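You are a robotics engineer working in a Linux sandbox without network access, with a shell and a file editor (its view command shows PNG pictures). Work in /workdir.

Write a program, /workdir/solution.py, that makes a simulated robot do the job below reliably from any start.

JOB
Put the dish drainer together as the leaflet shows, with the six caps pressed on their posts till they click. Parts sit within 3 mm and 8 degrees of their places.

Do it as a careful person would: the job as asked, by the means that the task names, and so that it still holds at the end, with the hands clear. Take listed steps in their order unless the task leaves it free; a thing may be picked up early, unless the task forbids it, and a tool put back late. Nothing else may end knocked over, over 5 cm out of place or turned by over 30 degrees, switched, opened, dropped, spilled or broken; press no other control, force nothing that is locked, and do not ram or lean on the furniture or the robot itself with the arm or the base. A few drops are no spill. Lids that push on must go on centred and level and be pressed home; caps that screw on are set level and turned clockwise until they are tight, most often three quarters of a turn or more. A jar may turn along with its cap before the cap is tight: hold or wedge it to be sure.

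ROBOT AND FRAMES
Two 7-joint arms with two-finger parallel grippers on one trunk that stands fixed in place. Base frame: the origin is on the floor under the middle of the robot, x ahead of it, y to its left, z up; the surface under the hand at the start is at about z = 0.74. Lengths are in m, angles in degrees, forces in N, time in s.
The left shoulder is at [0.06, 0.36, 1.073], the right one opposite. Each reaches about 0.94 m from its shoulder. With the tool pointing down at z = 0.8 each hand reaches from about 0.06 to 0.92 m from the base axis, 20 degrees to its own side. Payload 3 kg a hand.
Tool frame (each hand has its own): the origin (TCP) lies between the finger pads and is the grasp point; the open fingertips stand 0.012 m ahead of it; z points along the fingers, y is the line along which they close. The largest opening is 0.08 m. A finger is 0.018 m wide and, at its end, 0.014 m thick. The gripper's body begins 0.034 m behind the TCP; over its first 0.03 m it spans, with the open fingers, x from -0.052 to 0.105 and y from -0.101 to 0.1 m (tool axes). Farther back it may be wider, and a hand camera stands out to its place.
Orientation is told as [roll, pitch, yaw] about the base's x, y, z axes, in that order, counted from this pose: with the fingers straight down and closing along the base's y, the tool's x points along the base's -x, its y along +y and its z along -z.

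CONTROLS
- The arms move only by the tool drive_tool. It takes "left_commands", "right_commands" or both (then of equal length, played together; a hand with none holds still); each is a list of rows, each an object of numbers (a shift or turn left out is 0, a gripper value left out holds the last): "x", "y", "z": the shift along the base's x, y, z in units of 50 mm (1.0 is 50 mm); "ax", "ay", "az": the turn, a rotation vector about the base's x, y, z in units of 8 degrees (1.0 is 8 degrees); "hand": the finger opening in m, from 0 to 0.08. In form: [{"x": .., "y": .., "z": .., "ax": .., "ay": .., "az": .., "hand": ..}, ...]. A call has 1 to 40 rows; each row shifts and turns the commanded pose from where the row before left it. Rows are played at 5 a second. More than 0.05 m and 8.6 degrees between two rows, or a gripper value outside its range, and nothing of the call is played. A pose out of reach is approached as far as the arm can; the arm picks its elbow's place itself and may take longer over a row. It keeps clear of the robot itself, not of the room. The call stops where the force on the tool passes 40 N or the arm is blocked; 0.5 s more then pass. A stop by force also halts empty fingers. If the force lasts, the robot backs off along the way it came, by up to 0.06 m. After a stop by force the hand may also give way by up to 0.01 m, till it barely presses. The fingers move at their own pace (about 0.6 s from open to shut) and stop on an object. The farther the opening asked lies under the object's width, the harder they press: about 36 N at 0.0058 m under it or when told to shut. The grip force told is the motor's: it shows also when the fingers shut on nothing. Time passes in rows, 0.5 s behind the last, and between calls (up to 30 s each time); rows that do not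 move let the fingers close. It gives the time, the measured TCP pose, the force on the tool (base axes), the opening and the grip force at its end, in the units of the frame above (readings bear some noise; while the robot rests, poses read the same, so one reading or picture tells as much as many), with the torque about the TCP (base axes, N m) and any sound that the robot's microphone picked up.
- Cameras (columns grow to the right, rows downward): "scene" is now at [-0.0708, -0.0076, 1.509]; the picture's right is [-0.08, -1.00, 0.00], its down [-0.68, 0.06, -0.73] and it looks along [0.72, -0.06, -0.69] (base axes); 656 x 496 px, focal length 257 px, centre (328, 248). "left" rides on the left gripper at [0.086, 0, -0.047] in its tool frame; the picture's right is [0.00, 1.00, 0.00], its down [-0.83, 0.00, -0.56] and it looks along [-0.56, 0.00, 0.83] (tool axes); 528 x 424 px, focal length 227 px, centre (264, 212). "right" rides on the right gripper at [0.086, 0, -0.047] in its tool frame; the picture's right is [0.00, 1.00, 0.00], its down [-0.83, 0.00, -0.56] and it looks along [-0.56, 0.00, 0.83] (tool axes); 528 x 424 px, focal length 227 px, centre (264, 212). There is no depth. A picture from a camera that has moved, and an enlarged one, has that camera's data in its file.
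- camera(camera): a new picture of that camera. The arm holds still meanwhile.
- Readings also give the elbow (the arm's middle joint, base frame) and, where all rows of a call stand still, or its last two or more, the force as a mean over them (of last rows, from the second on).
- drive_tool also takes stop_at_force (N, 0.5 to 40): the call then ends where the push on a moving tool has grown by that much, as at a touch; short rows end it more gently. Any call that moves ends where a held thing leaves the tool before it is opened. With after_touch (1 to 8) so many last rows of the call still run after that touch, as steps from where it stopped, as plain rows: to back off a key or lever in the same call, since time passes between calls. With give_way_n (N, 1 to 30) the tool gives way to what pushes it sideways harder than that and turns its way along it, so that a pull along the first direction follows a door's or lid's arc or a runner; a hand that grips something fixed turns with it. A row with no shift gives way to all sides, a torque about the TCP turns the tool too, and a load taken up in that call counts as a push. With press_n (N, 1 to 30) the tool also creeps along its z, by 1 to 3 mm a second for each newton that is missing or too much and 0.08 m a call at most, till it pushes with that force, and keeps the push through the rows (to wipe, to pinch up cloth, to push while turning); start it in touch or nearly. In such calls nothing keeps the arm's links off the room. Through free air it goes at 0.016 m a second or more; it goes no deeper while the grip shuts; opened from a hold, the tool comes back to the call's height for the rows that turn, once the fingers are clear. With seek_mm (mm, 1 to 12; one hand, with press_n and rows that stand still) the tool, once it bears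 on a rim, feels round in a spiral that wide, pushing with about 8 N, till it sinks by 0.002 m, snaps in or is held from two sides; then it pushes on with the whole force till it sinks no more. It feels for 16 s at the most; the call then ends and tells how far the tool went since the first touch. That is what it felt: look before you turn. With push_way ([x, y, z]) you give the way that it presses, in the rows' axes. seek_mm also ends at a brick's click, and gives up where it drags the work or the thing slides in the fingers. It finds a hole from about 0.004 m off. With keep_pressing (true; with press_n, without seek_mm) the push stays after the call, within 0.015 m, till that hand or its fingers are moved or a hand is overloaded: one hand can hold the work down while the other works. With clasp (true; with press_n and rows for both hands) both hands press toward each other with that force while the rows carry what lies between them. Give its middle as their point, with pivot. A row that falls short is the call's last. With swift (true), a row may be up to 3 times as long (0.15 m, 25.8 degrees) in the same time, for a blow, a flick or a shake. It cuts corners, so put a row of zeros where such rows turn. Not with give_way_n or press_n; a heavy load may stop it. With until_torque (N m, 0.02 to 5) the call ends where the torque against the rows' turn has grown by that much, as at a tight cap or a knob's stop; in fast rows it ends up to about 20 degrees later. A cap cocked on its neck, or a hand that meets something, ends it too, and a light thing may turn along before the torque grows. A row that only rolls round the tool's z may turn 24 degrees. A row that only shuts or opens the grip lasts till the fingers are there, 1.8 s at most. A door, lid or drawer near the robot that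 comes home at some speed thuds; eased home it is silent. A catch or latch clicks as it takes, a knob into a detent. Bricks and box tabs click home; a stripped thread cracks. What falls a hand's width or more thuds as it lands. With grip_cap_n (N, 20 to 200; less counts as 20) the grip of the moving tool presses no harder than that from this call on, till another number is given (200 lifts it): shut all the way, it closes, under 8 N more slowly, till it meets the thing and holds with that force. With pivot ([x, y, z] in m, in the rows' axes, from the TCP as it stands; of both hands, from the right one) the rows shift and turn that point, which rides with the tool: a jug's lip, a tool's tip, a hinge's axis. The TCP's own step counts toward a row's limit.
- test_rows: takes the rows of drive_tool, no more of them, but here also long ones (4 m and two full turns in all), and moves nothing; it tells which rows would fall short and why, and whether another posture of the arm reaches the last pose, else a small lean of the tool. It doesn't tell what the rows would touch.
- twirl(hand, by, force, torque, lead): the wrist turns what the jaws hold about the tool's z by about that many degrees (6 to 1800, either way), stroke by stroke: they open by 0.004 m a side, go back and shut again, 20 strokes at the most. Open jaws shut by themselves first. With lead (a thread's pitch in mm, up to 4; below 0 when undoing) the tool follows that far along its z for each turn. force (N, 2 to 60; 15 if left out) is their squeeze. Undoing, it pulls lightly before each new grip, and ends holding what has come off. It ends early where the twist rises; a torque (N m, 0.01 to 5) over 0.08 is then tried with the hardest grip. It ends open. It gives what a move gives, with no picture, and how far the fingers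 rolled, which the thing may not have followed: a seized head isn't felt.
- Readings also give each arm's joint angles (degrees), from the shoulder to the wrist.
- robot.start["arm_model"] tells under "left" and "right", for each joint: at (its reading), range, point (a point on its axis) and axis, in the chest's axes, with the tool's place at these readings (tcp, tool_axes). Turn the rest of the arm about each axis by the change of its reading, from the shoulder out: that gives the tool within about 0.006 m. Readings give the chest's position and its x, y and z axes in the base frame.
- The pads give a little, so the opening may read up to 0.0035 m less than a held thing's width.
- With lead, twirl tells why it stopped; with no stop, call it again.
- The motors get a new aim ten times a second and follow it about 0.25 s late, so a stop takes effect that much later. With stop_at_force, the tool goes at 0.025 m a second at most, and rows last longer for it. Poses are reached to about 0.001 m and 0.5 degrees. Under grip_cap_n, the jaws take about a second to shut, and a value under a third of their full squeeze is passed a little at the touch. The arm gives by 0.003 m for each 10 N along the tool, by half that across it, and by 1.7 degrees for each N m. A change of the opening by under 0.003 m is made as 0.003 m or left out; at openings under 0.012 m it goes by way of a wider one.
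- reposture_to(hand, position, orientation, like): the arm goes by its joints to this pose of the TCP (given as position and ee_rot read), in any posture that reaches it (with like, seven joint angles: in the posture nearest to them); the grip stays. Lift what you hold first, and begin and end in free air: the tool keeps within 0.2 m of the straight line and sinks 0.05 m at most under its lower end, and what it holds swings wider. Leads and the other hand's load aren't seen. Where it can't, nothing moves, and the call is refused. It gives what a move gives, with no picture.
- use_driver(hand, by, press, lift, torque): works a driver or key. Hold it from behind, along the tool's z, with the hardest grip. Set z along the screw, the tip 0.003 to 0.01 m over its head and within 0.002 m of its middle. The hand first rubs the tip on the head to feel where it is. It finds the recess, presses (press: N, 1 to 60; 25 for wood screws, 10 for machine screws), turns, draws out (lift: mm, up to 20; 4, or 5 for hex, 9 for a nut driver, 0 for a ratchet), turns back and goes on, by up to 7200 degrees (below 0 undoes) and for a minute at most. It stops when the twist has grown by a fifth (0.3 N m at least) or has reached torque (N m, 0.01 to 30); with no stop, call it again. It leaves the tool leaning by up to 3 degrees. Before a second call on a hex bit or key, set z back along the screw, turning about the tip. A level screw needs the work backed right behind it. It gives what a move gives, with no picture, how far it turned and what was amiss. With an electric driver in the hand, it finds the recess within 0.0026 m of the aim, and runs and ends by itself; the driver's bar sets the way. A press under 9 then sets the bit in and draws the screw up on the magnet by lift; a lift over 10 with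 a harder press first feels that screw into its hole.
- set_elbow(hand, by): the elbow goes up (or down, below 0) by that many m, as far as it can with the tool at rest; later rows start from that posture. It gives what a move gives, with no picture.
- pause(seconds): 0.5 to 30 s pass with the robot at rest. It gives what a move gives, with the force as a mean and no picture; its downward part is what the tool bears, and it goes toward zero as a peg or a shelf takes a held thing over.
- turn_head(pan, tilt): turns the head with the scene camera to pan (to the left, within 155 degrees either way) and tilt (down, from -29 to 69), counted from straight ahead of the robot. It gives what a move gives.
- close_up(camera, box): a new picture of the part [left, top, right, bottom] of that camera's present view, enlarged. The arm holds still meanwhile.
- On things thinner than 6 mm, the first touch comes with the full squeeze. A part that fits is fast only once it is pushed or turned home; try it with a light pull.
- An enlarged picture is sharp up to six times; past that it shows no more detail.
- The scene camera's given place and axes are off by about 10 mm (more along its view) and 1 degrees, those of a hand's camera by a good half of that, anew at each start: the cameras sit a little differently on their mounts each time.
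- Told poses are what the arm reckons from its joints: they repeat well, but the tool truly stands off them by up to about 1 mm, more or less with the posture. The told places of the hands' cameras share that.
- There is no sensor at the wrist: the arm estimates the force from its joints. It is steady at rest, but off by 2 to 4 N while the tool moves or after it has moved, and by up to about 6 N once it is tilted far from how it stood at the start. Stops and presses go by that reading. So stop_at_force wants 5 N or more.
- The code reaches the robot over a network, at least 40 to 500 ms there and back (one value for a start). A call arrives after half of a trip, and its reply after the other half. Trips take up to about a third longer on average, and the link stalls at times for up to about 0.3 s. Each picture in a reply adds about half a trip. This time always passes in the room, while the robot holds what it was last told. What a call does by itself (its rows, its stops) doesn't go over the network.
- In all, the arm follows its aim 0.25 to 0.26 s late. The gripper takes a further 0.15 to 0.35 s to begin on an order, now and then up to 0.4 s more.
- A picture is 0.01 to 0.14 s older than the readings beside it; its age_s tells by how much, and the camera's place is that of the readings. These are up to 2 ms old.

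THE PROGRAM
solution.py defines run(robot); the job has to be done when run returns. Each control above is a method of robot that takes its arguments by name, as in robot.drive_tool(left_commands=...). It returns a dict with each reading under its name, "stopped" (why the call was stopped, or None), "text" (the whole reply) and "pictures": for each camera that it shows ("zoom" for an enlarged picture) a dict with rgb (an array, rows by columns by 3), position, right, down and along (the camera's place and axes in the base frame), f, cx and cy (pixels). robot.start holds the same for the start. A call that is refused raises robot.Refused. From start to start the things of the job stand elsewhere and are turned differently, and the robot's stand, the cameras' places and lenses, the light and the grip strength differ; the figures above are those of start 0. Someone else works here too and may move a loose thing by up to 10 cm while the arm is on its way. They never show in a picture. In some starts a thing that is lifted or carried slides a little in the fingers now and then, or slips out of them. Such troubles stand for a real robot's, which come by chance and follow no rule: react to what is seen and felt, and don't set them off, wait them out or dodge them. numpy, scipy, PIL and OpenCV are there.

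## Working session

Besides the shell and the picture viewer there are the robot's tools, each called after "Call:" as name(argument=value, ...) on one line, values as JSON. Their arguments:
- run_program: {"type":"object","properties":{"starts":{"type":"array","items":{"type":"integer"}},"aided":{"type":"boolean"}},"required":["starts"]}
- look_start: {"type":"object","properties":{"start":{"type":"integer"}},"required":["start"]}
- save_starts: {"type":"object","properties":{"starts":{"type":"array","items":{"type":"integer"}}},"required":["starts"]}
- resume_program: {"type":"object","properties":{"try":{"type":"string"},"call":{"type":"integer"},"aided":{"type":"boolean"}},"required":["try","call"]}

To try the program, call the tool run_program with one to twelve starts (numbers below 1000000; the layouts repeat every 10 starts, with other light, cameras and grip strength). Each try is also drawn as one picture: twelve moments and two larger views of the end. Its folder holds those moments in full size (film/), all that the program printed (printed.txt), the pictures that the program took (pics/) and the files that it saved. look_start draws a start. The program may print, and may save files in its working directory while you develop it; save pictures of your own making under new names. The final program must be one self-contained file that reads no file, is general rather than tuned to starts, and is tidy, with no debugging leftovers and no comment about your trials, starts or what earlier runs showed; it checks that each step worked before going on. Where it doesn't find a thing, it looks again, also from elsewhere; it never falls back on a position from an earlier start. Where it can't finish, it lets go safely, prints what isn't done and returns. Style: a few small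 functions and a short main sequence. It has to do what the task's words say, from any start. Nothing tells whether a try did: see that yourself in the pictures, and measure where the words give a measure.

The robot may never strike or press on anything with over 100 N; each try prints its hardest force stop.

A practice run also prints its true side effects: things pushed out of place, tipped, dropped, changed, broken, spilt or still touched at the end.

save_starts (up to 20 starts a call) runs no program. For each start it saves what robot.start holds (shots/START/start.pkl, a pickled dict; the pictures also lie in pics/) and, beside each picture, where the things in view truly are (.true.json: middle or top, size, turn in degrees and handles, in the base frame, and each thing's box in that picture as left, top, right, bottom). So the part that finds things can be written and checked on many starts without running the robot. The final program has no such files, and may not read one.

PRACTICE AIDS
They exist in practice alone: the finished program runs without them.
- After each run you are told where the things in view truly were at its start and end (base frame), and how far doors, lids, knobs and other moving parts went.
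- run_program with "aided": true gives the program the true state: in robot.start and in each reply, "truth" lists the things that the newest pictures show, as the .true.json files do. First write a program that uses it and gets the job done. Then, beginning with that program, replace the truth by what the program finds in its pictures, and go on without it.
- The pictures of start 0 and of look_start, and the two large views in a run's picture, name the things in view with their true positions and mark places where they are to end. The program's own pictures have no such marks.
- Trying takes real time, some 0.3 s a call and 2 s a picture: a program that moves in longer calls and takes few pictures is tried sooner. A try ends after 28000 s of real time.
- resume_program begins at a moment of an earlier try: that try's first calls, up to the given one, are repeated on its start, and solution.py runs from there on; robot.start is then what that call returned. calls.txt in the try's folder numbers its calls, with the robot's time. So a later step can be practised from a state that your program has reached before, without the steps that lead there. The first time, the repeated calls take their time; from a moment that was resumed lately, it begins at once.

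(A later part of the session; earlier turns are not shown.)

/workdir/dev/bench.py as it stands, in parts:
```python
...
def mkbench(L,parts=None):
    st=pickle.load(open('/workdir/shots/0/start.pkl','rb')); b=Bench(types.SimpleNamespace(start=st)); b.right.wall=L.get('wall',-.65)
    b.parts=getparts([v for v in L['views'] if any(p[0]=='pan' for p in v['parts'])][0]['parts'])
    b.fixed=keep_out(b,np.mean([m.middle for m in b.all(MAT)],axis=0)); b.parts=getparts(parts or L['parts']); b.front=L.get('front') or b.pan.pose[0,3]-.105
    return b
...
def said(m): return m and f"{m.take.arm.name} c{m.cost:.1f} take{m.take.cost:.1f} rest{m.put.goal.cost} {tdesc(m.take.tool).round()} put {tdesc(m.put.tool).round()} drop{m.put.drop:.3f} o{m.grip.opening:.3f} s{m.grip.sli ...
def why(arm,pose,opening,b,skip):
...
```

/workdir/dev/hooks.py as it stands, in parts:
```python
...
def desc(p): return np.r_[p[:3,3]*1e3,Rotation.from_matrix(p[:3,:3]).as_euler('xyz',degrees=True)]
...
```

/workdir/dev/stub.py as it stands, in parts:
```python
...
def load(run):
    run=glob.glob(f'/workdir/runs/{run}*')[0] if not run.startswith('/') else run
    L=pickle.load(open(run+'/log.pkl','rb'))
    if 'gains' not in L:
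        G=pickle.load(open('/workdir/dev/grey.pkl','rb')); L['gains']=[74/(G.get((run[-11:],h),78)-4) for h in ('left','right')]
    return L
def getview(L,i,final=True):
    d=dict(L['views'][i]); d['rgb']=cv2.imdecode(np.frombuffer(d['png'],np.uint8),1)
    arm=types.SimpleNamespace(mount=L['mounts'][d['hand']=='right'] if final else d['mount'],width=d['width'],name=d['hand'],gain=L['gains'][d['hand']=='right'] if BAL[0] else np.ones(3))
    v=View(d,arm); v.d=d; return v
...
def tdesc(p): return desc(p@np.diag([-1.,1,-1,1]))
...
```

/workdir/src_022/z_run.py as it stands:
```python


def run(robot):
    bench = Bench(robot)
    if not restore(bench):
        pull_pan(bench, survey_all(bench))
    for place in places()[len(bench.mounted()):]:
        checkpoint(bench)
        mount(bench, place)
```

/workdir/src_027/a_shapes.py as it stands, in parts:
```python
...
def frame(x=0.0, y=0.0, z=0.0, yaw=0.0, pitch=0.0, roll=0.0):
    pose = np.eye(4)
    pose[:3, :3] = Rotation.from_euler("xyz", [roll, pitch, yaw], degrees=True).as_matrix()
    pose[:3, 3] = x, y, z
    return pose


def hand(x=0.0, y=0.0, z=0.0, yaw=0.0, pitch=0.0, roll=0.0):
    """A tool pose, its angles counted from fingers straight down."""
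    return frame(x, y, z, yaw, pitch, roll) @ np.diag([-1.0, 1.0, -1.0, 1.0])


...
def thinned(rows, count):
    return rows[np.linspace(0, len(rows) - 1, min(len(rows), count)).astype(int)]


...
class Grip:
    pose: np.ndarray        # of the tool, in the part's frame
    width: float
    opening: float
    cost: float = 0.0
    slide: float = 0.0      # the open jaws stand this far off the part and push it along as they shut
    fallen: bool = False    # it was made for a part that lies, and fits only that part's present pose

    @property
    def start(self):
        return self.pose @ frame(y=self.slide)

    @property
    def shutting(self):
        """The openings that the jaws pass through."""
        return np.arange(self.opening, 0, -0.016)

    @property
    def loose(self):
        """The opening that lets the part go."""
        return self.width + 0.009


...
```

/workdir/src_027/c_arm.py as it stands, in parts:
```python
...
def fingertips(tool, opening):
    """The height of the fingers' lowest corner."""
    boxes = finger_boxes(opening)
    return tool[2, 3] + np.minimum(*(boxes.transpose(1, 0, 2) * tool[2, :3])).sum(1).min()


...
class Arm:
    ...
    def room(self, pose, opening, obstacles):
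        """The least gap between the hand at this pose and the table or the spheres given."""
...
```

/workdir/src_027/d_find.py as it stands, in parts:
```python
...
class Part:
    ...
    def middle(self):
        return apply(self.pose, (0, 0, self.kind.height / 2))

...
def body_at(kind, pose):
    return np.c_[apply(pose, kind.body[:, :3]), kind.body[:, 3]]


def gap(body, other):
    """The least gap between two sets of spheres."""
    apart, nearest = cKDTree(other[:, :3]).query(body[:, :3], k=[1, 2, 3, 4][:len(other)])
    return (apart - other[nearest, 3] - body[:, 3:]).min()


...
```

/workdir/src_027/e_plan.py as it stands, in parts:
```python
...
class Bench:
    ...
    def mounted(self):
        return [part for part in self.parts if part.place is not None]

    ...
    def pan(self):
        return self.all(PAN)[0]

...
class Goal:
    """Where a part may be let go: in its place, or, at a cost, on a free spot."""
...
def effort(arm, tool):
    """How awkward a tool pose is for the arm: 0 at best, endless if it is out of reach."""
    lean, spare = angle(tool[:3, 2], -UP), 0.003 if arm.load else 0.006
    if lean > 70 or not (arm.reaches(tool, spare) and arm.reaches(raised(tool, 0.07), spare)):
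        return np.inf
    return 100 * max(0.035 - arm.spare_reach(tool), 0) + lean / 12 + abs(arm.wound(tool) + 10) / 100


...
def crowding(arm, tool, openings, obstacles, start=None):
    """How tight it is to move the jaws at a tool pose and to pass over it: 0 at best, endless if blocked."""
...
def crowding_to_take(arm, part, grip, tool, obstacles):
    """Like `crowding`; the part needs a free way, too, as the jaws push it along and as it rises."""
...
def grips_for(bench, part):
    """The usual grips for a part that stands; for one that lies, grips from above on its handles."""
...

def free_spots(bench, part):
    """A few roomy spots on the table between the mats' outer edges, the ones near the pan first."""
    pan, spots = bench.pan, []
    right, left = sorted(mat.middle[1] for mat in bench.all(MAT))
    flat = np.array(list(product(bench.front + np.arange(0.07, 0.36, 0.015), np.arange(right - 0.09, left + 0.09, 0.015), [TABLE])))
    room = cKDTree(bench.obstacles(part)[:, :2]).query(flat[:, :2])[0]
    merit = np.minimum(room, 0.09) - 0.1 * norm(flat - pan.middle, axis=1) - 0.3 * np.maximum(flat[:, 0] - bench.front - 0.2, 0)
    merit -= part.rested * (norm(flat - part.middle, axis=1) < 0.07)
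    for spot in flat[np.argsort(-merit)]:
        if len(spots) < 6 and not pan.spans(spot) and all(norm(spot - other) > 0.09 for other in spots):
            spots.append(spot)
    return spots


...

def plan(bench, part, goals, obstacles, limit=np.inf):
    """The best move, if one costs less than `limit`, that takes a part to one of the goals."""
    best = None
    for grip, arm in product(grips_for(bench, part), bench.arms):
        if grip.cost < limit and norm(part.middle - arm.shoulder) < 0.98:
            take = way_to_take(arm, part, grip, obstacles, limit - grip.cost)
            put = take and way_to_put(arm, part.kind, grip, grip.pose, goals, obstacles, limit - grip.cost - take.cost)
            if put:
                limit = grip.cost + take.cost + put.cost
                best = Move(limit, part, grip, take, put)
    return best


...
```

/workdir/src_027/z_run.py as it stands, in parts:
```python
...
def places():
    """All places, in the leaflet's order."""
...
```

View /workdir/pics/t.png

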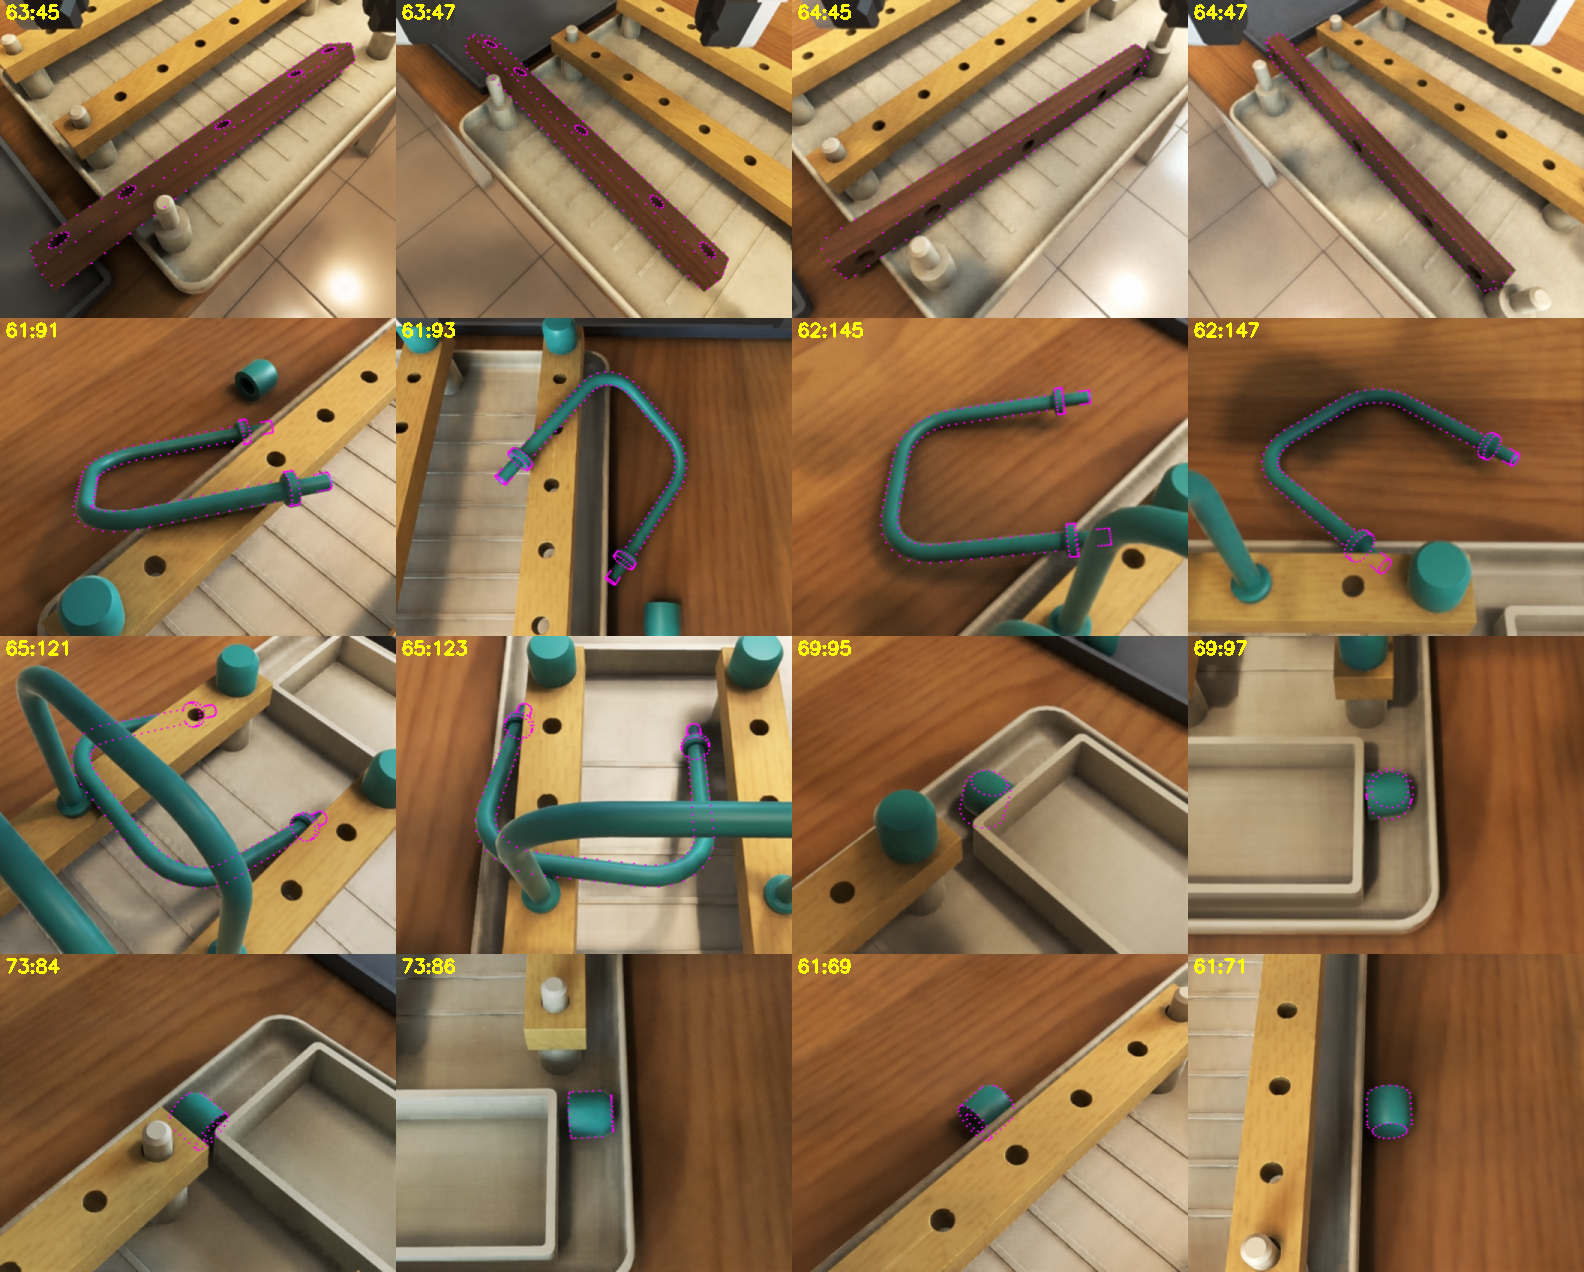

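```bash
cd /workdir; cat > dev/t35.py <<'E'
# rough grips on logged NO WAY cases:  RUN:view:kind
exec(open('/workdir/dev/bench.py').read())
import collections
def case(a):
    r,i,name=a.split(':'); L=load('027_start'+r); i=int(i)
    E=L['views'][i+4]['parts'] if i+4<len(L['views']) else L['parts']; b=mkbench(L,E)
    c=getview(L,i+1).camera; aim=c[:3,3]+c[:3,2]*(.76-c[2,3])/c[2,2]
    p=min([p for p in b.parts if name in p.kind.name and p.place is None],key=lambda p:norm(p.middle[:2]-aim[:2])); p.stray=True
    pl=[q for q in places() if q.kind is p.kind and not any(np.allclose(q.pose,m.place) for m in b.mounted())][0]
    return b,p,pl
if __name__=='__main__':
  for a in sys.argv[1:]:
    b,p,pl=case(a); t=time.time(); G=rough_grips(b,p); t1=time.time()-t; obs=b.obstacles(p); st=collections.Counter(); best=[]
    for g,arm in product(G,b.arms):
        T=p.pose@g.pose
        if effort(arm,T)==np.inf: st['reach']+=1; continue
        if crowding(arm,T,g.shutting,obs)==np.inf: st['crowd']+=1; best.append((arm.room(T,g.opening,obs),arm,T,g)); continue
        if crowding_to_take(arm,p,g,T,obs)==np.inf: st['lift']+=1; continue
        st['ok']+=1
    t2=time.time(); m=rescue(b,[p]); print(a,desc(inv(b.pan.pose)@p.pose).round(),len(G),round(t1),dict(st),said(m),round(time.time()-t2),flush=True)
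    if not st['ok']:
        for r,arm,T,g in sorted(best,key=lambda e:-e[0])[:3]: print('    ',tdesc(T).round(),round(g.opening,3),why(arm,T,g.opening,b,p))
E
python3 - <<'E'
def sub(f,a,b,n=1):
    s=open(f).read(); assert s.count(a)>=1,(f,a); open(f,'w').write(s.replace(a,b) if n==0 else s.replace(a,b,n))
sub('src/a_shapes.py','''    fallen: bool = False    # it was made for a part that lies, and fits only that part's present pose
''','''    fallen: bool = False    # it was made for a part that lies, and fits only that part's present pose
    rough: bool = False     # the part may turn as the jaws shut, so it is good only for setting it down
''')
sub('src/e_plan.py','''def free_spots(''','''def rough_grips(bench, part):
    """Grips from many sides on any thin piece of a part."""
    body, grips = part.body, []
    spots = thinned(body[np.argsort(norm(body[:, :3] - part.middle, axis=1)), :3], 16)
    for yaw, pitch, roll in product(range(0, 360, 15), (-24, -12, 0, 12, 24, 36, 48), (0, -14, 14, -28, 28)):
        attitude = hand(yaw=yaw, pitch=pitch) @ frame(roll=roll)
        for spot, shallow in product(spots, (0.0, 0.008)):
            local = (body[:, :3] - spot) @ attitude[:3, :3] + (0, 0, shallow)
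            pinched = (abs(local[:, 0]) < 0.009 + body[:, 3] / 2) & (abs(local[:, 2] - 0.002) < 0.01 + body[:, 3] / 2) & (abs(local[:, 1]) < 0.02)
            low, high = (local[:, 1] - body[:, 3])[pinched].min(), (local[:, 1] + body[:, 3])[pinched].max()
            tool = attitude.copy()
            tool[:3, 3] = spot + attitude[:3, :3] @ (0, (low + high) / 2, -shallow)
            opening, excess = high - low + 0.009, high - low - max(handle.width for handle in part.kind.handles if handle.width < 0.03)
            if excess < 0.006 and fingertips(tool, opening) > bench.floor(spot):
                cost = 600 * (shallow + max(excess, 0)) + 60 * norm(spot - part.middle) + abs(roll) / 10
                grips.append(Grip(inv(part.pose) @ tool, high - low, opening, cost, fallen=True, rough=True))
    return sorted(grips, key=lambda grip: grip.cost)


def free_spots(''')
sub('src/e_plan.py','''def plan(bench, part, goals, obstacles, limit=np.inf):
    """The best move, if one costs less than `limit`, that takes a part to one of the goals."""
    best = None
    for grip, arm in product(grips_for(bench, part), bench.arms):''','''def dumps_for(bench, part):
    """Goals at which a part may be set down as it lies now."""
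    obstacles, goals = bench.obstacles(part), []
    for (far, spot), yaw in product(enumerate(free_spots(bench, part)), range(0, 360, 45)):
        attitude, floor = frame(yaw=yaw) @ frame(*-part.middle) @ part.pose, bench.floor(spot)
        body = body_at(part.kind, attitude)
        pose = frame(*spot[:2], floor + 0.002 - (body[:, 2] - body[:, 3]).min()) @ attitude
        if gap(body_at(part.kind, pose), obstacles) > 0.008:
            goals.append(Goal(pose, 0.012, 12 + far, floor))
    return goals


def rescue(bench, parts):
    for part in parts:
        move = plan(bench, part, dumps_for(bench, part), bench.obstacles(part), np.inf, rough_grips)
        if move:
            return move


def plan(bench, part, goals, obstacles, limit=np.inf, grips=grips_for):
    """The best move, if one costs less than `limit`, that takes a part to one of the goals."""
    best = None
    for grip, arm in product(grips(bench, part), bench.arms):''')
E
(timeout 570 python3 dev/t35.py 65:121:hoop 69:95:cap 73:84:cap 61:69:cap 73:152:peg > /tmp/a.txt 2>&1 &); timeout 570 python3 dev/t35.py 63:45:cup 64:45:cup 61:91:hoop 62:145:hoop 68:39:plate; sleep 20; cat /tmp/a.txt
```

```text
63:45:cup [ -57.   84.   22.   -5.  -35. -179.] 4791 2 {'reach': 4939, 'crowd': 2891, 'ok': 1752} left c18.2 take2.3 rest12 [ 595.  121.  772.   14.    0. -105.] put [674. 312. 767.  14.   0.  30.] drop0.000 o0.032 s0.000 24
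64:45:cup [-61.  61.  25. -91. -86. -95.] 4445 3 {'reach': 4175, 'ok': 1061, 'crowd': 3654} left c18.6 take4.0 rest12 [ 590.  -38.  768.    0.    0. -105.] put [729. 261. 767.   0.   0.  30.] drop0.000 o0.025 s0.000 20
61:91:hoop [ 83.  34.  31.  95. -36. 143.] 5225 2 {'crowd': 3877, 'reach': 5828, 'ok': 745} left c22.7 take5.2 rest12 [759.   7. 780.   0.   0. -15.] put [693. 217. 787.   0.   0. -15.] drop0.000 o0.020 s0.000 11
62:145:hoop [ 117.  -77.   24. -103.    7.  -47.] 2026 2 {'reach': 3284, 'crowd': 668, 'ok': 100} right c21.1 take2.2 rest14 [ 795. -113.  762.    0.    0.   30.] put [ 663. -320.  768.    0.    0.  -15.] drop0.000 o0.018 s0.000 4
68:39:plate [194. -76.  11.   9.  89.  39.] 1749 3 {'reach': 3184, 'crowd': 225, 'ok': 89} left c26.0 take2.8 rest12 [790. 102. 755.   0.   0. 165.] put [779. 184. 763.   0.   0. 165.] drop0.004 o0.035 s0.000 3
65:121:hoop [ 56. -62.  10.  64.   3. 174.] 3349 3 {'reach': 2950, 'crowd': 3748} None 11
     [692. 107. 790.   0. -12.  -0.] 0.017 -3.5 hoop1 reach 0.156 w 23
     [692. 107. 790.   0. -12.  -0.] 0.017 -3.5 hoop1 reach 0.047 w 38
     [692. 107. 790.   0.   0.  -0.] 0.017 -3.5 hoop1 reach 0.121 w 22
69:95:cap [  88. -105.    7.  -10.  -10.  136.] 120 0 {'crowd': 105, 'reach': 135} None 1
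     [ 732. -124.  763.    0.  -24.   60.] 0.027 -2.0 pan6 reach 0.135 w -44
     [ 733. -122.  764.    0.  -12.   60.] 0.027 -2.0 pan6 reach 0.113 w -43
     [ 734. -121.  764.    0.    0.   60.] 0.027 -2.0 pan6 reach 0.084 w -40
73:84:cap [ 83. -95.  15.  81.  60.  82.] 144 1 {'crowd': 134, 'reach': 154} None 1
     [735. -59. 764.   0. -12.  60.] 0.027 -2.0 pan6 reach 0.090 w -38
     [735. -61. 764.  -0. -24.  75.] 0.027 -2.0 pan6 reach 0.101 w -55
     [736. -59. 764.   0. -12.  75.] 0.027 -2.0 pan6 reach 0.083 w -53
61:69:cap [116.   8.   8.  83. -69.   8.] 120 0 {'crowd': 87, 'reach': 149, 'ok': 4} right c25.5 take6.3 rest12 [ 762. -110.  757.   -0.    0.   -0.] put [687. 171. 764.   1. -15.  46.] drop0.000 o0.027 s0.000 1
73:152:peg [ 11. 102.  10.  58.  -5. -85.] 5370 3 {'crowd': 7659, 'reach': 1747, 'lift': 1334} None 30
     [588. 135. 800.  -0. -12. -15.] 0.029 -0.9 cup rail9 reach 0.266 w 9
     [588. 135. 800.  -0. -12. -15.] 0.029 -0.9 cup rail9 reach 0.100 w 61
     [584. 136. 798.   0.  48. 180.] 0.025 -1.0 cap10 reach 0.312 w -156
```

```bash
cd /workdir; grep -n "" runs/027_start67/log.txt | sed -n '/cap right call 2[6-9]/,/fingers missed/p' | head -14 | cut -c1-210; echo ...; grep -n "" runs/027_start67/log.txt | sed -n '/closer \[143/,/not to be found/p' | head -32 | cut -c1-210; grep -n "^ *289\|^ *28[5-8]" runs/027_start67/calls.txt | cut -c1-200
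```

```text
130:cap right call 283 cost 21.5 0.0 [ 610.85 -182.08  767.36   -0.     12.    -30.  ] 0.034 -0.004 put [646.46 -23.22 809.46   0.    12.    45.31]
131:  follow [97] [ 0.09 -0.24  0.94 -0.   -0.   -0.  ] 0.81
132:  grasp 98 [-0.58  4.16  0.93 -0.04  0.09  0.08] 0.79
133:   call 289 t 755.2 STOP stopped in row 2 (right hand): the force on the tool passed its limit at 40 N (the readings are from after the stop); the commanded pose is now the me
134:  width 0.0
135:TROUBLE the fingers missed the cap call 289
...
215:  closer [143, 144, 145, 146] [ 733.14 -133.46  762.16  -82.17    2.16   31.32] 0.8
216:slide hoop [ 733.14 -133.46  762.16  -82.17    2.16   31.32] [ -25.45 -107.01    0.  ] right [689.67 -57.28 789.63   0.     0.    31.62] 0.0 4.4 call 433
217:  follow [147] [ 0.49  0.41  0.13 -0.11 -0.15 -0.39] 0.73
218:  follow [148] [ 7.27  3.3  11.24  0.42  0.39  3.74] 0.15
219:TROUBLE the hoop is not where it was call 440
220:  tray mat [ -2.23 -12.21   0.52  -0.    -0.     5.49] 0.37 0.11
221:  relocate hoop [149, 150, 151, 152] [ 708.   -240.07  761.75  -82.28    1.75   31.41] [ 689.76 -215.25  764.94   84.33   -1.   -167.95] 0.74
222:  closer [153, 154, 155, 156] [ 688.99 -214.8   767.97   88.11   -1.21 -168.58] 0.83
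223:hoop right call 459 cost 10.0 0.0 [ 890.38 -344.    833.33   13.99   -0.28  -89.93] 0.024 0.0 put [684.93  33.26 863.42  14.     0.     0.24]
224:  follow [157] [13.45  3.13  0.04 -0.02 -0.03  5.26] 0.24
225:TROUBLE the hoop is not where it was call 461
226:  tray mat [-1.73 -6.05  0.4  -0.    0.    5.44] 0.24 0.08
227:  relocate hoop [158, 159, 160, 161] [ 890.36 -344.44  744.84   -0.01   -0.28  -89.93] [ 896.82 -386.08  745.32    0.33   -0.33  -84.83] 0.79
228:  closer [162, 163, 164, 165] [ 897.01 -385.33  745.43    0.36    0.2   -84.62] 0.78
229:hoop right call 480 cost 10.5 0.0 [ 896.49 -385.69  833.92   14.36    0.2   -84.62] 0.024 0.0 put [684.93  33.26 863.42  14.     0.     0.24]
230:  follow [166] [-0.15 -0.15  0.58 -0.13  0.15  0.33] 0.58
231:  grasp 167 [ 1.21  0.72 -0.47  0.04 -0.76  0.2 ] 0.66
232:  width 0.0054
233:  way 6.5 0.0 0.0 [686.14  33.38 862.95  14.     0.74   0.42]
234:  pan 168 [-0.63 -0.61  0.   -0.   -0.    0.07] 0.09
235:TROUBLE the pan is not where it was call 489
236:  relocate pan []
237:TROUBLE the pan is not to be found call 499
285:285 750.6 s camera
286:286 751.9 s drive_tool
287:287 753.6 s drive_tool
288:288 753.7 s close_up
289:289 755.2 s drive_tool
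```

```bash
cd /workdir; ls; wc -l src/*; cat dev/build.sh; cat src/z_run.py
```

```text
__pycache__
dev
pics
runs
shots
solution.py
src
src_022
src_026
src_027
start0
  426 src/a_shapes.py
  191 src/b_vision.py
  155 src/c_arm.py
  219 src/d_find.py
  383 src/e_plan.py
   84 src/f_survey.py
  372 src/g_handle.py
   83 src/z_run.py
 1913 total
#!/bin/bash
# build.sh [hookfile...] : concatenates src into solution.py, optionally with dev hooks
cd /workdir
cat src/[a-z]_*.py > solution.py
for h in "$@"; do cat dev/$h.py >> solution.py; done
python3 -m py_compile solution.py && wc -l solution.py


# ---------------------------------------------------------------- the job

def places():
    """All places, in the leaflet's order."""
    rails = [Place(kind, frame(x, RAIL_Y, SHOULDER), PAN.shape, ()) for kind, x in zip((PLATE_RAIL, PLATE_RAIL, CUP_RAIL), RAIL_X)]
    rear, middle, front = (moved(place.kind.shape, place.pose) for place in rails)
    return [*rails,
            *(Place(CAP, frame(x, y, RAIL_TOP), pin(x, y, RAIL_TOP)) for x, y in POSTS),
            *(Place(HOOP, frame(RAIL_X[0] / 2, RAIL_Y + y, RAIL_TOP - 0.012), joined(rear, middle)) for y in HOOP_Y),
            *(Place(PEG, frame(RAIL_X[2], RAIL_Y + y, RAIL_TOP - 0.012), front) for y in PEG_Y),
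            Place(HOLDER, frame(*SOCKET, PAN_FLOOR), PAN.shape),
            Place(DIVIDER, frame(*SOCKET, PAN_FLOOR + 0.003), moved(HOLDER.shape, frame(*SOCKET, PAN_FLOOR)), (HOLDER,))]


def secure(bench, part, place):
    """Finishes a part that has been seen to sit in its place."""
    if part.kind is CAP and not part.snapped:
        press_home(bench, part)
    part.pose, part.place, part.stray = place.goal(bench).pose, place.pose, False
    bench.pan.checked = False
    for arm in bench.arms:
        arm.refused.clear()


def mount(bench, place):
    """Brings a part to this place, getting over troubles on the way; false if that can't be done now."""
    while place.steps > 0:
        try:
            find_missing(bench)
            sitting = [part for part in bench.loose(place.kind) if seated(part, place.goal(bench).pose)]
            if bench.busy:
                deliver(bench, bench.busy, place)
            elif sitting:
                secure(bench, sitting[0], place)
                return True
            elif not bench.mounted() and bench.pan.pose[0, 3] > bench.front + 0.125:
                pull_pan(bench)
            elif place.steps < 6 or bench.patience < 0 or not fetch(bench, place):
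                break
        except Trouble as trouble:
            log('TROUBLE', trouble, 'call', _calls[0])
            recover(bench, trouble)
        place.steps -= 1
    return False


def assemble(bench, todo):
    """Fills the places in their order; one that can't be filled now is tried again after the next."""
    while todo:
        checkpoint(bench, todo)
        ready = (place for place in todo if not any(other.kind in place.after for other in todo))
        done = next((place for place in ready if mount(bench, place)), None)
        if done is None:
            return
        todo.remove(done)


def clear_hands(bench):
    """Sets down what is still held and takes both hands away from the drainer."""
    for arm in bench.arms:
        if arm.load:
            arm.drive(at_height(arm.aim, TABLE), stop_at_force=6)
            release(arm)
        try:
            travel(bench, arm, arm.home)
        except Trouble as trouble:
            print(f"Hands not clear: {trouble}.")


def run(robot):
    bench, todo = Bench(robot), places()
    try:
        if not restore(bench, todo):
            survey_all(bench)
        assemble(bench, todo)
    except (Trouble, robot.Refused) as trouble:
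        print(f"Stopped: {trouble}.")
    clear_hands(bench)
    undone = [f"{place.kind.name} not put in" for place in todo]
    undone += ["cap has not clicked" for part in bench.mounted() if part.kind is CAP and not part.snapped]
    print("Not done: " + ", ".join(undone) + "." if undone else "The dish drainer is put together.")
```

```bash
cd /workdir; cat src/g_handle.py
```

```text
# ---------------------------------------------------------------- keeping track

def in_sight(bench, part, shape, others=None):
    """A shape in a part's frame, without what the other parts near it hide."""
    spheres = [body_at(other.kind, inv(part.pose) @ other.pose) + (0, 0, 0, 0.003 * other.held)
               for other in others or bench.others(part) if distance(other.pose, part.pose) < 0.22]
    return unhidden(shape, np.vstack([np.zeros((0, 4)), *spheres]))


def drainer(bench):
    """The edges of the pan and of the rails on it, in the pan's frame."""
    pan = bench.pan
    rails = [rail for rail in bench.mounted() if rail.kind in RAILS]
    return joined(in_sight(bench, pan, joined(PAN.shape, PAN.outline)),
                  *(moved(in_sight(bench, rail, rail.shape), inv(pan.pose) @ rail.pose) for rail in rails))


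def follow_pan(bench, views):
    """Measures the drainer again; it lies loose on the table."""
    pan = bench.pan
    pose, sure = snap(views, drainer(bench), pan.pose, (2, 2, 0.3, 0, 0, 0.5))
    log('  pan', views[0].id, desc(inv(pan.pose) @ pose), round(sure, 2))
    if sure > 0.17:
        bench.shift(pan, pose)
    elif not pan.checked:
        raise Trouble("the pan is not where it was", pan)


def follow_trays(bench, views, point):
    """Notes it if the mat or the pan under a point has been shoved."""
    for tray in bench.all(MAT, PAN):
        if tray.spans(point):
            model = tray if tray.kind is MAT else Part(replace(PAN, shape=drainer(bench)), tray.pose)
            pose, sure = near_guess(views, model, 0.018)
            log('  tray', tray.kind.name, desc(inv(tray.pose) @ pose), round(sure, 2), round(support(views, model.shape, tray.pose), 2))
            if sure > max(0.4, support(views, model.shape, tray.pose) + 0.1):
                bench.shift(tray, pose)


def follow(bench, part, views):
    """Measures a loose part again, and what stands close to it."""
    pose, sure = near_guess(views, part)
    log('  follow', [v.id for v in views], desc(inv(part.pose) @ pose), round(sure, 2))
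    if sure < (0.2 if part.checked else 0.7 if part.kind in RAILS else 0.45):
        raise Trouble(f"the {part.kind.name} is not where it was", part)
    part.pose = pose
    for other in bench.others(part):
        if other.place is None and not other.checked and distance(other.pose, views[0].tool) < 0.18 and gone(views, other):
            raise Trouble(f"the {other.kind.name} is not where it was", other)
    for other in bench.loose(MAT, HOOP, CAP, PEG):
        if other is not part and gap(other.body, part.body) < 0.06:
            pose, sure = fit(views, other.shape, other.pose, np.minimum(other.freedom, (2, 2, 0.3, 0.5, 0.5, 0.5)))
            other.pose = pose if sure > 0.5 else other.pose


def look_round(bench, part, reach, around=None):
    """Pictures of where a part was from several sides, without the known parts of its colour."""
    nearer = bench.arms[int(part.middle[1] < 0)]
    arm = bench.arms[nearer is bench.left] if nearer.load else nearer
    angles = [(-45, 0), (0, 25), (45, 0), (-90, 10), (90, 10), (0, 0), (-25, -15), (25, -15), (0, -30)]
    views = tour(bench, arm, part.middle, reach, angles, around, 4)
    for view, other in product(views, bench.others(part)):
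        if other.kind.colour == part.kind.colour and not other.held:
            view.cover(other.body + (0, 0, 0, 0.002))
    return views


def relocate_pan(bench):
    pan = bench.pan
    yaws = heading(pan.pose) + np.arange(-32, 33, 4)
    found = find(look_round(bench, pan, 0.3), replace(PAN, shape=drainer(bench)), pan.middle, 0.13, yaws)
    log('  relocate pan', [desc(inv(pan.pose) @ f.pose) for f in found])
    if not found:
        raise Trouble("the pan is not to be found")
    bench.shift(pan, found[0].pose)


def relocate(bench, part):
    """Looks for a part round where it was last seen, then farther off; one that isn't found is given up."""
    part.stray, last = True, part.pose
    for half in (0.14, 0.14, 0.3):
        part.pose = last
        views = look_round(bench, part, 0.15 + 0.8 * half)
        follow_trays(bench, views, part.middle)
        part.pose, sure = find_stray(views, part, half)
        log('  relocate', part.kind.name, [v.id for v in views], desc(last), desc(part.pose), round(sure, 2))
        if sure > 0.25:
            views = look_round(bench, part, 0.2, part.body)
            part.pose, sure = find_stray(views, part, 0.02 + part.kind.size / 2)
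            log('  closer', [v.id for v in views], desc(part.pose), round(sure, 2))
            if sure > (0.25 if distance(part.pose, last) < 0.005 else 0.4):
                return
    bench.parts.remove(part)


def find_missing(bench):
    for part in sorted(bench.parts, key=lambda part: part.kind is not PAN):
        if part.missing:
            relocate_pan(bench) if part.kind is PAN else relocate(bench, part)
            part.missing, part.checked = False, True


# ---------------------------------------------------------------- handling one part

@dataclass(eq=False)
class Place:
    kind: Kind
    pose: np.ndarray    # in the pan's frame
    seat: object        # the edges, in the pan's frame, that tell best where it is
    after: tuple = RAILS
    steps: int = 30     # so many more steps may be spent on it

    def goal(self, bench):
        return Goal(bench.pan.pose @ self.pose, self.kind.drop)


def touch_down(arm, tool, force=10):
    """Moves gently to a tool pose; true if it gets there or nearly so."""
    return arm.drive(tool, stop_at_force=force) or distance(arm.pose, tool) < 0.003


def pick(bench, move):
    arm, grip, part, name = move.take.arm, move.grip, move.part, move.part.kind.name
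    part.pose = part.pose @ move.take.turn
    arm.opening = grip.opening
    travel(bench, arm, raised(part.pose @ grip.start, 0.05))
    views = [arm.look()]
    follow(bench, part, views)
    tool = part.pose @ grip.start
    if grip.fallen:
        tool = raised(tool, fingertips(move.take.tool, grip.opening) - fingertips(tool, grip.opening))
    if crowding_to_take(arm, part, grip, tool, bench.obstacles(part)) > move.take.cost + 10:
        raise Trouble(f"the {name} is too tight to take this way")
    if not (arm.drive(raised(tool, 0.022)) and touch_down(arm, tool)):
        arm.refused.append(tool)
        raise Trouble(f"the fingers met something at the {name}", part)
    views.append(arm.look(part.body))
    part.pose = fit(views, part.shape, part.pose, part.freedom, reach=0.002)[0]
    offset, sure = inv(arm.pose) @ part.pose @ grip.pose, support(views[1:], part.shape, part.pose)
    log('  grasp', views[-1].id, desc(offset), round(sure, 2))
    if sure < 0.15 and not part.checked:
        raise Trouble(f"the {name} is not between the fingers", part)
    arm.fingers(0.0)
    pitch = Rotation.from_matrix(offset[:3, :3]).as_rotvec()[1]
    arm.load, arm.grip, arm.source, arm.jams, part.held, part.checked = part, grip, arm.aim, 0, True, False
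    arm.hold = twist([offset[0, 3], 0, offset[2, 3], 0, pitch, 0]) @ inv(grip.pose)
    log('  width', arm.width)
    if not arm.holding():
        arm.refused.append(tool)
        raise Trouble(f"the fingers missed the {name}")
    if not arm.drive(raised(arm.aim, max(part.kind.hidden, 0) + 0.008), pace=0.006):
        raise Trouble(f"the {name} did not come up")


def measure_hold(arm, views):
    """Measures how the part sits in the fingers; it may have slid or turned between the pads."""
    shape, known = arm.load.kind.shape, arm.pose @ arm.hold
    give, swivel = 3 if arm.grip.fallen else 1, 5 if arm.load.kind is DIVIDER else 1
    tight, sure = fit(views, shape, known, (0.3, 1, 0.02, 1, 0.5, swivel), arm.pose)
    turned = [arm.pose @ frame(pitch=pitch) @ arm.hold for pitch in range(-15, 16, 3)]
    slid = search(views, shape, turned, grid(0.012, 0.0015) @ arm.pose[:3, [0, 2, 1]].T, 0.0015)[0][1]
    loose, also = max((fit(views, shape, start, (2, 1, 2, give, 2, max(give, swivel)), arm.pose) for start in (known, slid)),
                      key=lambda entry: entry[1])
    log('  hold', desc(inv(arm.pose) @ tight @ inv(arm.hold)), round(sure, 2), 'loose',
        desc(inv(arm.pose) @ loose @ inv(tight) @ arm.pose), round(also, 2))
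    arm.load.pose = loose if also > sure + 0.08 else tight
    arm.hold = inv(arm.pose) @ arm.load.pose


def sight(bench, arm, place):
    """Measures the place and the part in the fingers together; gives the place's pose."""
    part, pan = arm.load, bench.pan
    views = [arm.look()]
    part.pose = arm.pose @ arm.hold
    follow_pan(bench, views)
    goal, low = pan.pose @ place.pose, part.kind.body[part.kind.body[:, 2] < 0.02, :3]
    views.append(arm.look(np.vstack([apply(pose, low) for pose in (goal, part.pose)])))
    measure_hold(arm, views)
    seat, sure = fit(views, in_sight(bench, pan, place.seat, [part]), pan.pose, (0.5, 0.5, 0.02, 0, 0, 0.1), goal, 0.0015)
    log('  seat', [v.id for v in views], desc(inv(goal) @ seat @ place.pose), round(sure, 2))
    return seat @ place.pose


def lower(arm, tool, lead):
    """Lowers the hand to a tool pose as long as the part yields; tells how far short it ends."""
    for _ in range(3):
        before = arm.pose[2, 3] - tool[2, 3]
        arrived = arm.drive(at_height(arm.aim, tool[2, 3] - 0.001), pace=0.002 if lead < 0.03 else 0.004, stop_at_force=10)
        short = arm.pose[2, 3] - tool[2, 3]
        log('  short', round(short * 1e3, 1), (arm.pose[:2, 3] - tool[:2, 3]) * 1e3, force(arm))
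        if arrived or short < 0.002 or short > min(before, lead) - 0.001:
            break
    return short


def insert(bench, arm, place, way):
    """Brings the held part over its place and lowers it in, feeling round for the hole."""
    part, lead, grip = arm.load, place.kind.lead, arm.grip
    travel(bench, arm, raised(way.tool, lead + 0.008 - way.drop))
    for shift in [(0, 0, 0), (0, 0, 0), *0.0013 * circle(6)]:
        if not arm.holding():
            raise Trouble(f"the {part.kind.name} has slipped out")
        tool = sight(bench, arm, place) @ frame(*shift) @ way.turn @ inv(arm.hold)
        log('  correct', desc(inv(raised(tool, lead + 0.008)) @ arm.aim))
        end = raised(tool, way.drop)
        if effort(arm, end) + crowding(arm, end, [grip.loose], bench.obstacles(part), backed(end, grip)) > way.cost + 25:
            raise Trouble(f"the {part.kind.name} has slid in the fingers")
        arm.drive(raised(tool, lead + 0.004))
        if lower(arm, end, lead - way.drop) < np.clip(lead - way.drop - 0.004, 0.002, 0.016):
            return
        arm.drive(raised(tool, lead + 0.008), pace=0.006)
    arm.jams += 1
    raise Trouble(f"the {part.kind.name} does not go in")


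def press(arm, depth):
    """Pushes down step by step until something snaps."""
    for _ in range(round(depth / 0.002)):
        if arm.snapped or not arm.drive(raised(arm.aim, -0.002)):
            break
        log('   press', round(arm.pose[2, 3] * 1e3, 1), force(arm))


def release(arm):
    """Lets the part go and lifts the hand clear of it; where it ends up has still to be seen."""
    part, grip = arm.load, arm.grip
    arm.drive(at_height(arm.aim, arm.pose[2, 3]))
    arm.fingers(grip.loose)
    part.pose, part.held, part.missing, arm.load = arm.pose @ arm.hold, False, True, None
    back = backed(arm.aim, grip)
    arm.drive(back, at_height(back, max(part.body[:, 2].max() + 0.035, back[2, 3] + 0.03)), pace=0.012)


def inspect(bench, arm, part, place):
    """Measures a part that has been let go in its place."""
    views = [arm.look()]
    part.pose = place.goal(bench).pose
    follow_pan(bench, views)
    views.append(arm.look(part.body))
    goal, shape, lean = place.goal(bench).pose, in_sight(bench, part, above(part.kind.shape, part.kind.hidden)), part.kind not in RAILS
    low = fit(views, shape, goal, (0.5, 0.5, 0.5, lean, lean, 0.5), reach=0.002)
    high = search(views, shape, [goal], np.outer(np.arange(0.002, part.kind.lead + 0.002, 0.001), UP), 0.001)[0][1]
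    high = fit(views, shape, high, (0.5, 0.5, 2, 2, 2, 1), reach=0.002)
    part.pose, sure = high if high[1] > low[1] + 0.08 else low
    log('  inspect', [v.id for v in views], desc(inv(goal) @ low[0]), round(low[1], 2), desc(inv(goal) @ high[0]), round(high[1], 2))
    part.missing = sure < (0.35 if part.kind in RAILS else 0.45) or not seated(part, goal)


def seated(part, goal):
    offset = inv(goal) @ part.pose
    x, y, z = apply(offset, (0, 0, part.kind.height / 2)) - (0, 0, part.kind.height / 2)
    turned = part.kind.period and abs(offset[1, 1]) < np.cos(np.radians(6))
    return np.hypot(x, y) < 0.003 and -0.004 < z < 0.0025 and tilt(offset) < 8 and not turned


def set_down(bench, arm, tool):
    travel(bench, arm, raised(tool, 0.025))
    touch_down(arm, tool, 7)
    if tool is arm.source:
        arm.refused.append(tool)
    arm.load.rested += 1
    release(arm)


def deliver(bench, arm, place):
    """Puts the held part into its place or, if this grip is not good for that, down on a free spot or back."""
    part, direct = arm.load, place.goal(bench)
    goals = [direct] * (part.kind is place.kind and arm.jams < 2 and place.steps > 3) + rests_for(bench, part)
    way = way_to_put(arm, part.kind, arm.grip, inv(arm.hold), goals, bench.obstacles(part))
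    if way: log('  way', round(way.cost, 1), way.goal.cost, round(way.drop, 3), tdesc(way.tool))
    if way is None or way.goal is not direct:
        return set_down(bench, arm, way.tool if way else arm.source)
    arm.snapped = False
    insert(bench, arm, place, way)
    if part.kind is CAP:
        press(arm, 0.014)
        part.snapped = arm.snapped
    release(arm)
    inspect(bench, arm, part, place)


def press_home(bench, cap):
    """Presses a cap that sits on its post but has not snapped, with the shut fingertips."""
    touches = [Grip(hand(0, 0, CAP.height + tip_depth(pitch), 0, pitch), 0.0, 0.001) for pitch in (0, -15, 15, -30, 30)]
    ways = [way_to_take(arm, cap, touch, bench.obstacles(cap)) for arm, touch in product(bench.arms, touches)]
    way = min(filter(None, ways), key=lambda way: way.cost, default=None)
    if way:
        arm = way.arm
        arm.opening, arm.snapped = 0.0, False
        travel(bench, arm, raised(way.tool, 0.02))
        arm.drive(raised(way.tool, -0.002), pace=0.002, stop_at_force=8)
        press(arm, 0.014)
        cap.snapped = arm.snapped
        arm.drive(raised(way.tool, 0.04))


def slide(bench, part, shift, way):
    """Slides a part along under a fingertip."""
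    arm, touch = way.arm, inv(part.pose) @ way.tool
    log('slide', part.kind.name, desc(part.pose), shift * 1e3, arm.name, tdesc(way.tool), way.opening, round(way.cost, 1), 'call', _calls[0])
    arm.opening = way.opening
    travel(bench, arm, raised(way.tool, 0.04))
    follow(bench, part, [arm.look()])
    tool = frame(*(part.pose @ touch - way.tool)[:3, 3]) @ way.tool
    arm.drive(raised(tool, 0.005))
    arm.drive(raised(tool, -0.002), pace=0.002)
    arm.drive(raised(frame(*shift) @ tool, -0.002), pace=0.006, press_n=8, push_way=[0, 0, -1])
    arm.drive(raised(arm.aim, 0.06))
    part.pose, part.checked = frame(*shift) @ part.pose, False
    follow(bench, part, [arm.look()])


def fetch(bench, place):
    """Takes up a part for this place or slides one to where it can be taken; false if none can be got at.

    A part that lies on the drainer comes first, one that has often given trouble last.
    """
    goal, ranks = place.goal(bench), ([], [], [])
    for part in sorted(bench.loose(place.kind), key=lambda part: part.middle[0]):
        if part.failures < 9:
            ranks[2 if part.failures > 3 else 1 - bench.pan.spans(part.middle)].append(part)
    for parts in ranks:
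        move = easiest(bench, parts, goal)
        if move is None or (place.kind in RAILS and move.cost > 20):
            free_standing = (part for part in parts if part.stray or part.kind.hidden < 0)
            for way in filter(None, (way_to_slide(bench, part, goal, move.cost - 5 if move else 99) for part in free_standing)):
                slide(bench, *way)
                return True
        if move:
            log(place.kind.name, move.take.arm.name, 'call', _calls[0], 'cost', round(move.cost, 1), move.put.goal.cost, tdesc(move.take.tool), move.grip.opening, move.grip.slide, 'put', tdesc(move.put.tool))
            pick(bench, move)
            return True
    log('NO WAY', place.kind.name)
    return False


def pull_pan(bench):
    """Draws the pan to the table's front, where both arms reach all of it."""
    arm, pan = bench.left, bench.pan
    hook = hand(-0.091, 0.005, 0.011 + tip_depth(-15), 0, -15)
    inside = frame(0.008) @ hook
    arm.opening = 0.05
    travel(bench, arm, raised(pan.pose @ inside, 0.05))
    follow_pan(bench, [arm.look()])
    if not (arm.drive(raised(pan.pose @ inside, 0.015)) and touch_down(arm, pan.pose @ inside)):
        raise Trouble("the fingers met something in the pan", pan)
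    pan.pose = frame(bench.front + 0.10, *pan.pose[1:3, 3], heading(pan.pose))
    arm.drive(pan.pose @ hook, pace=0.008)
    arm.drive(arm.aim @ inv(hook) @ inside, raised(arm.aim @ inv(hook) @ inside, 0.06), pace=0.015)
    pose, sure = near_guess(tour(bench, arm, pan.middle, 0.24, [(-30, 10)]), pan)
    log('pulled', desc(inv(pan.pose) @ pose), sure)
    if sure < 0.5:
        raise Trouble("the pan has not come along", pan)
    pan.pose = pose


def recover(bench, trouble):
    """Gets the hands clear after a trouble and notes what may have moved."""
    bench.patience -= 1
    if trouble.part:
        trouble.part.missing = True
        trouble.part.failures += 1
    for arm in bench.arms:
        if arm.load and not arm.holding():
            part, arm.load = arm.load, None
            part.pose, part.held, part.missing, part.failures = arm.pose @ arm.hold, False, True, part.failures + 1
            part.pose = raised(part.pose, bench.floor(part.middle) + 0.015 - part.middle[2])
            arm.fingers(min(arm.width + 0.012, 0.08))
        if arm.aim[2, 3] < TABLE + 0.17:
            arm.drive(at_height(arm.aim, TABLE + 0.17), pace=0.015)
```

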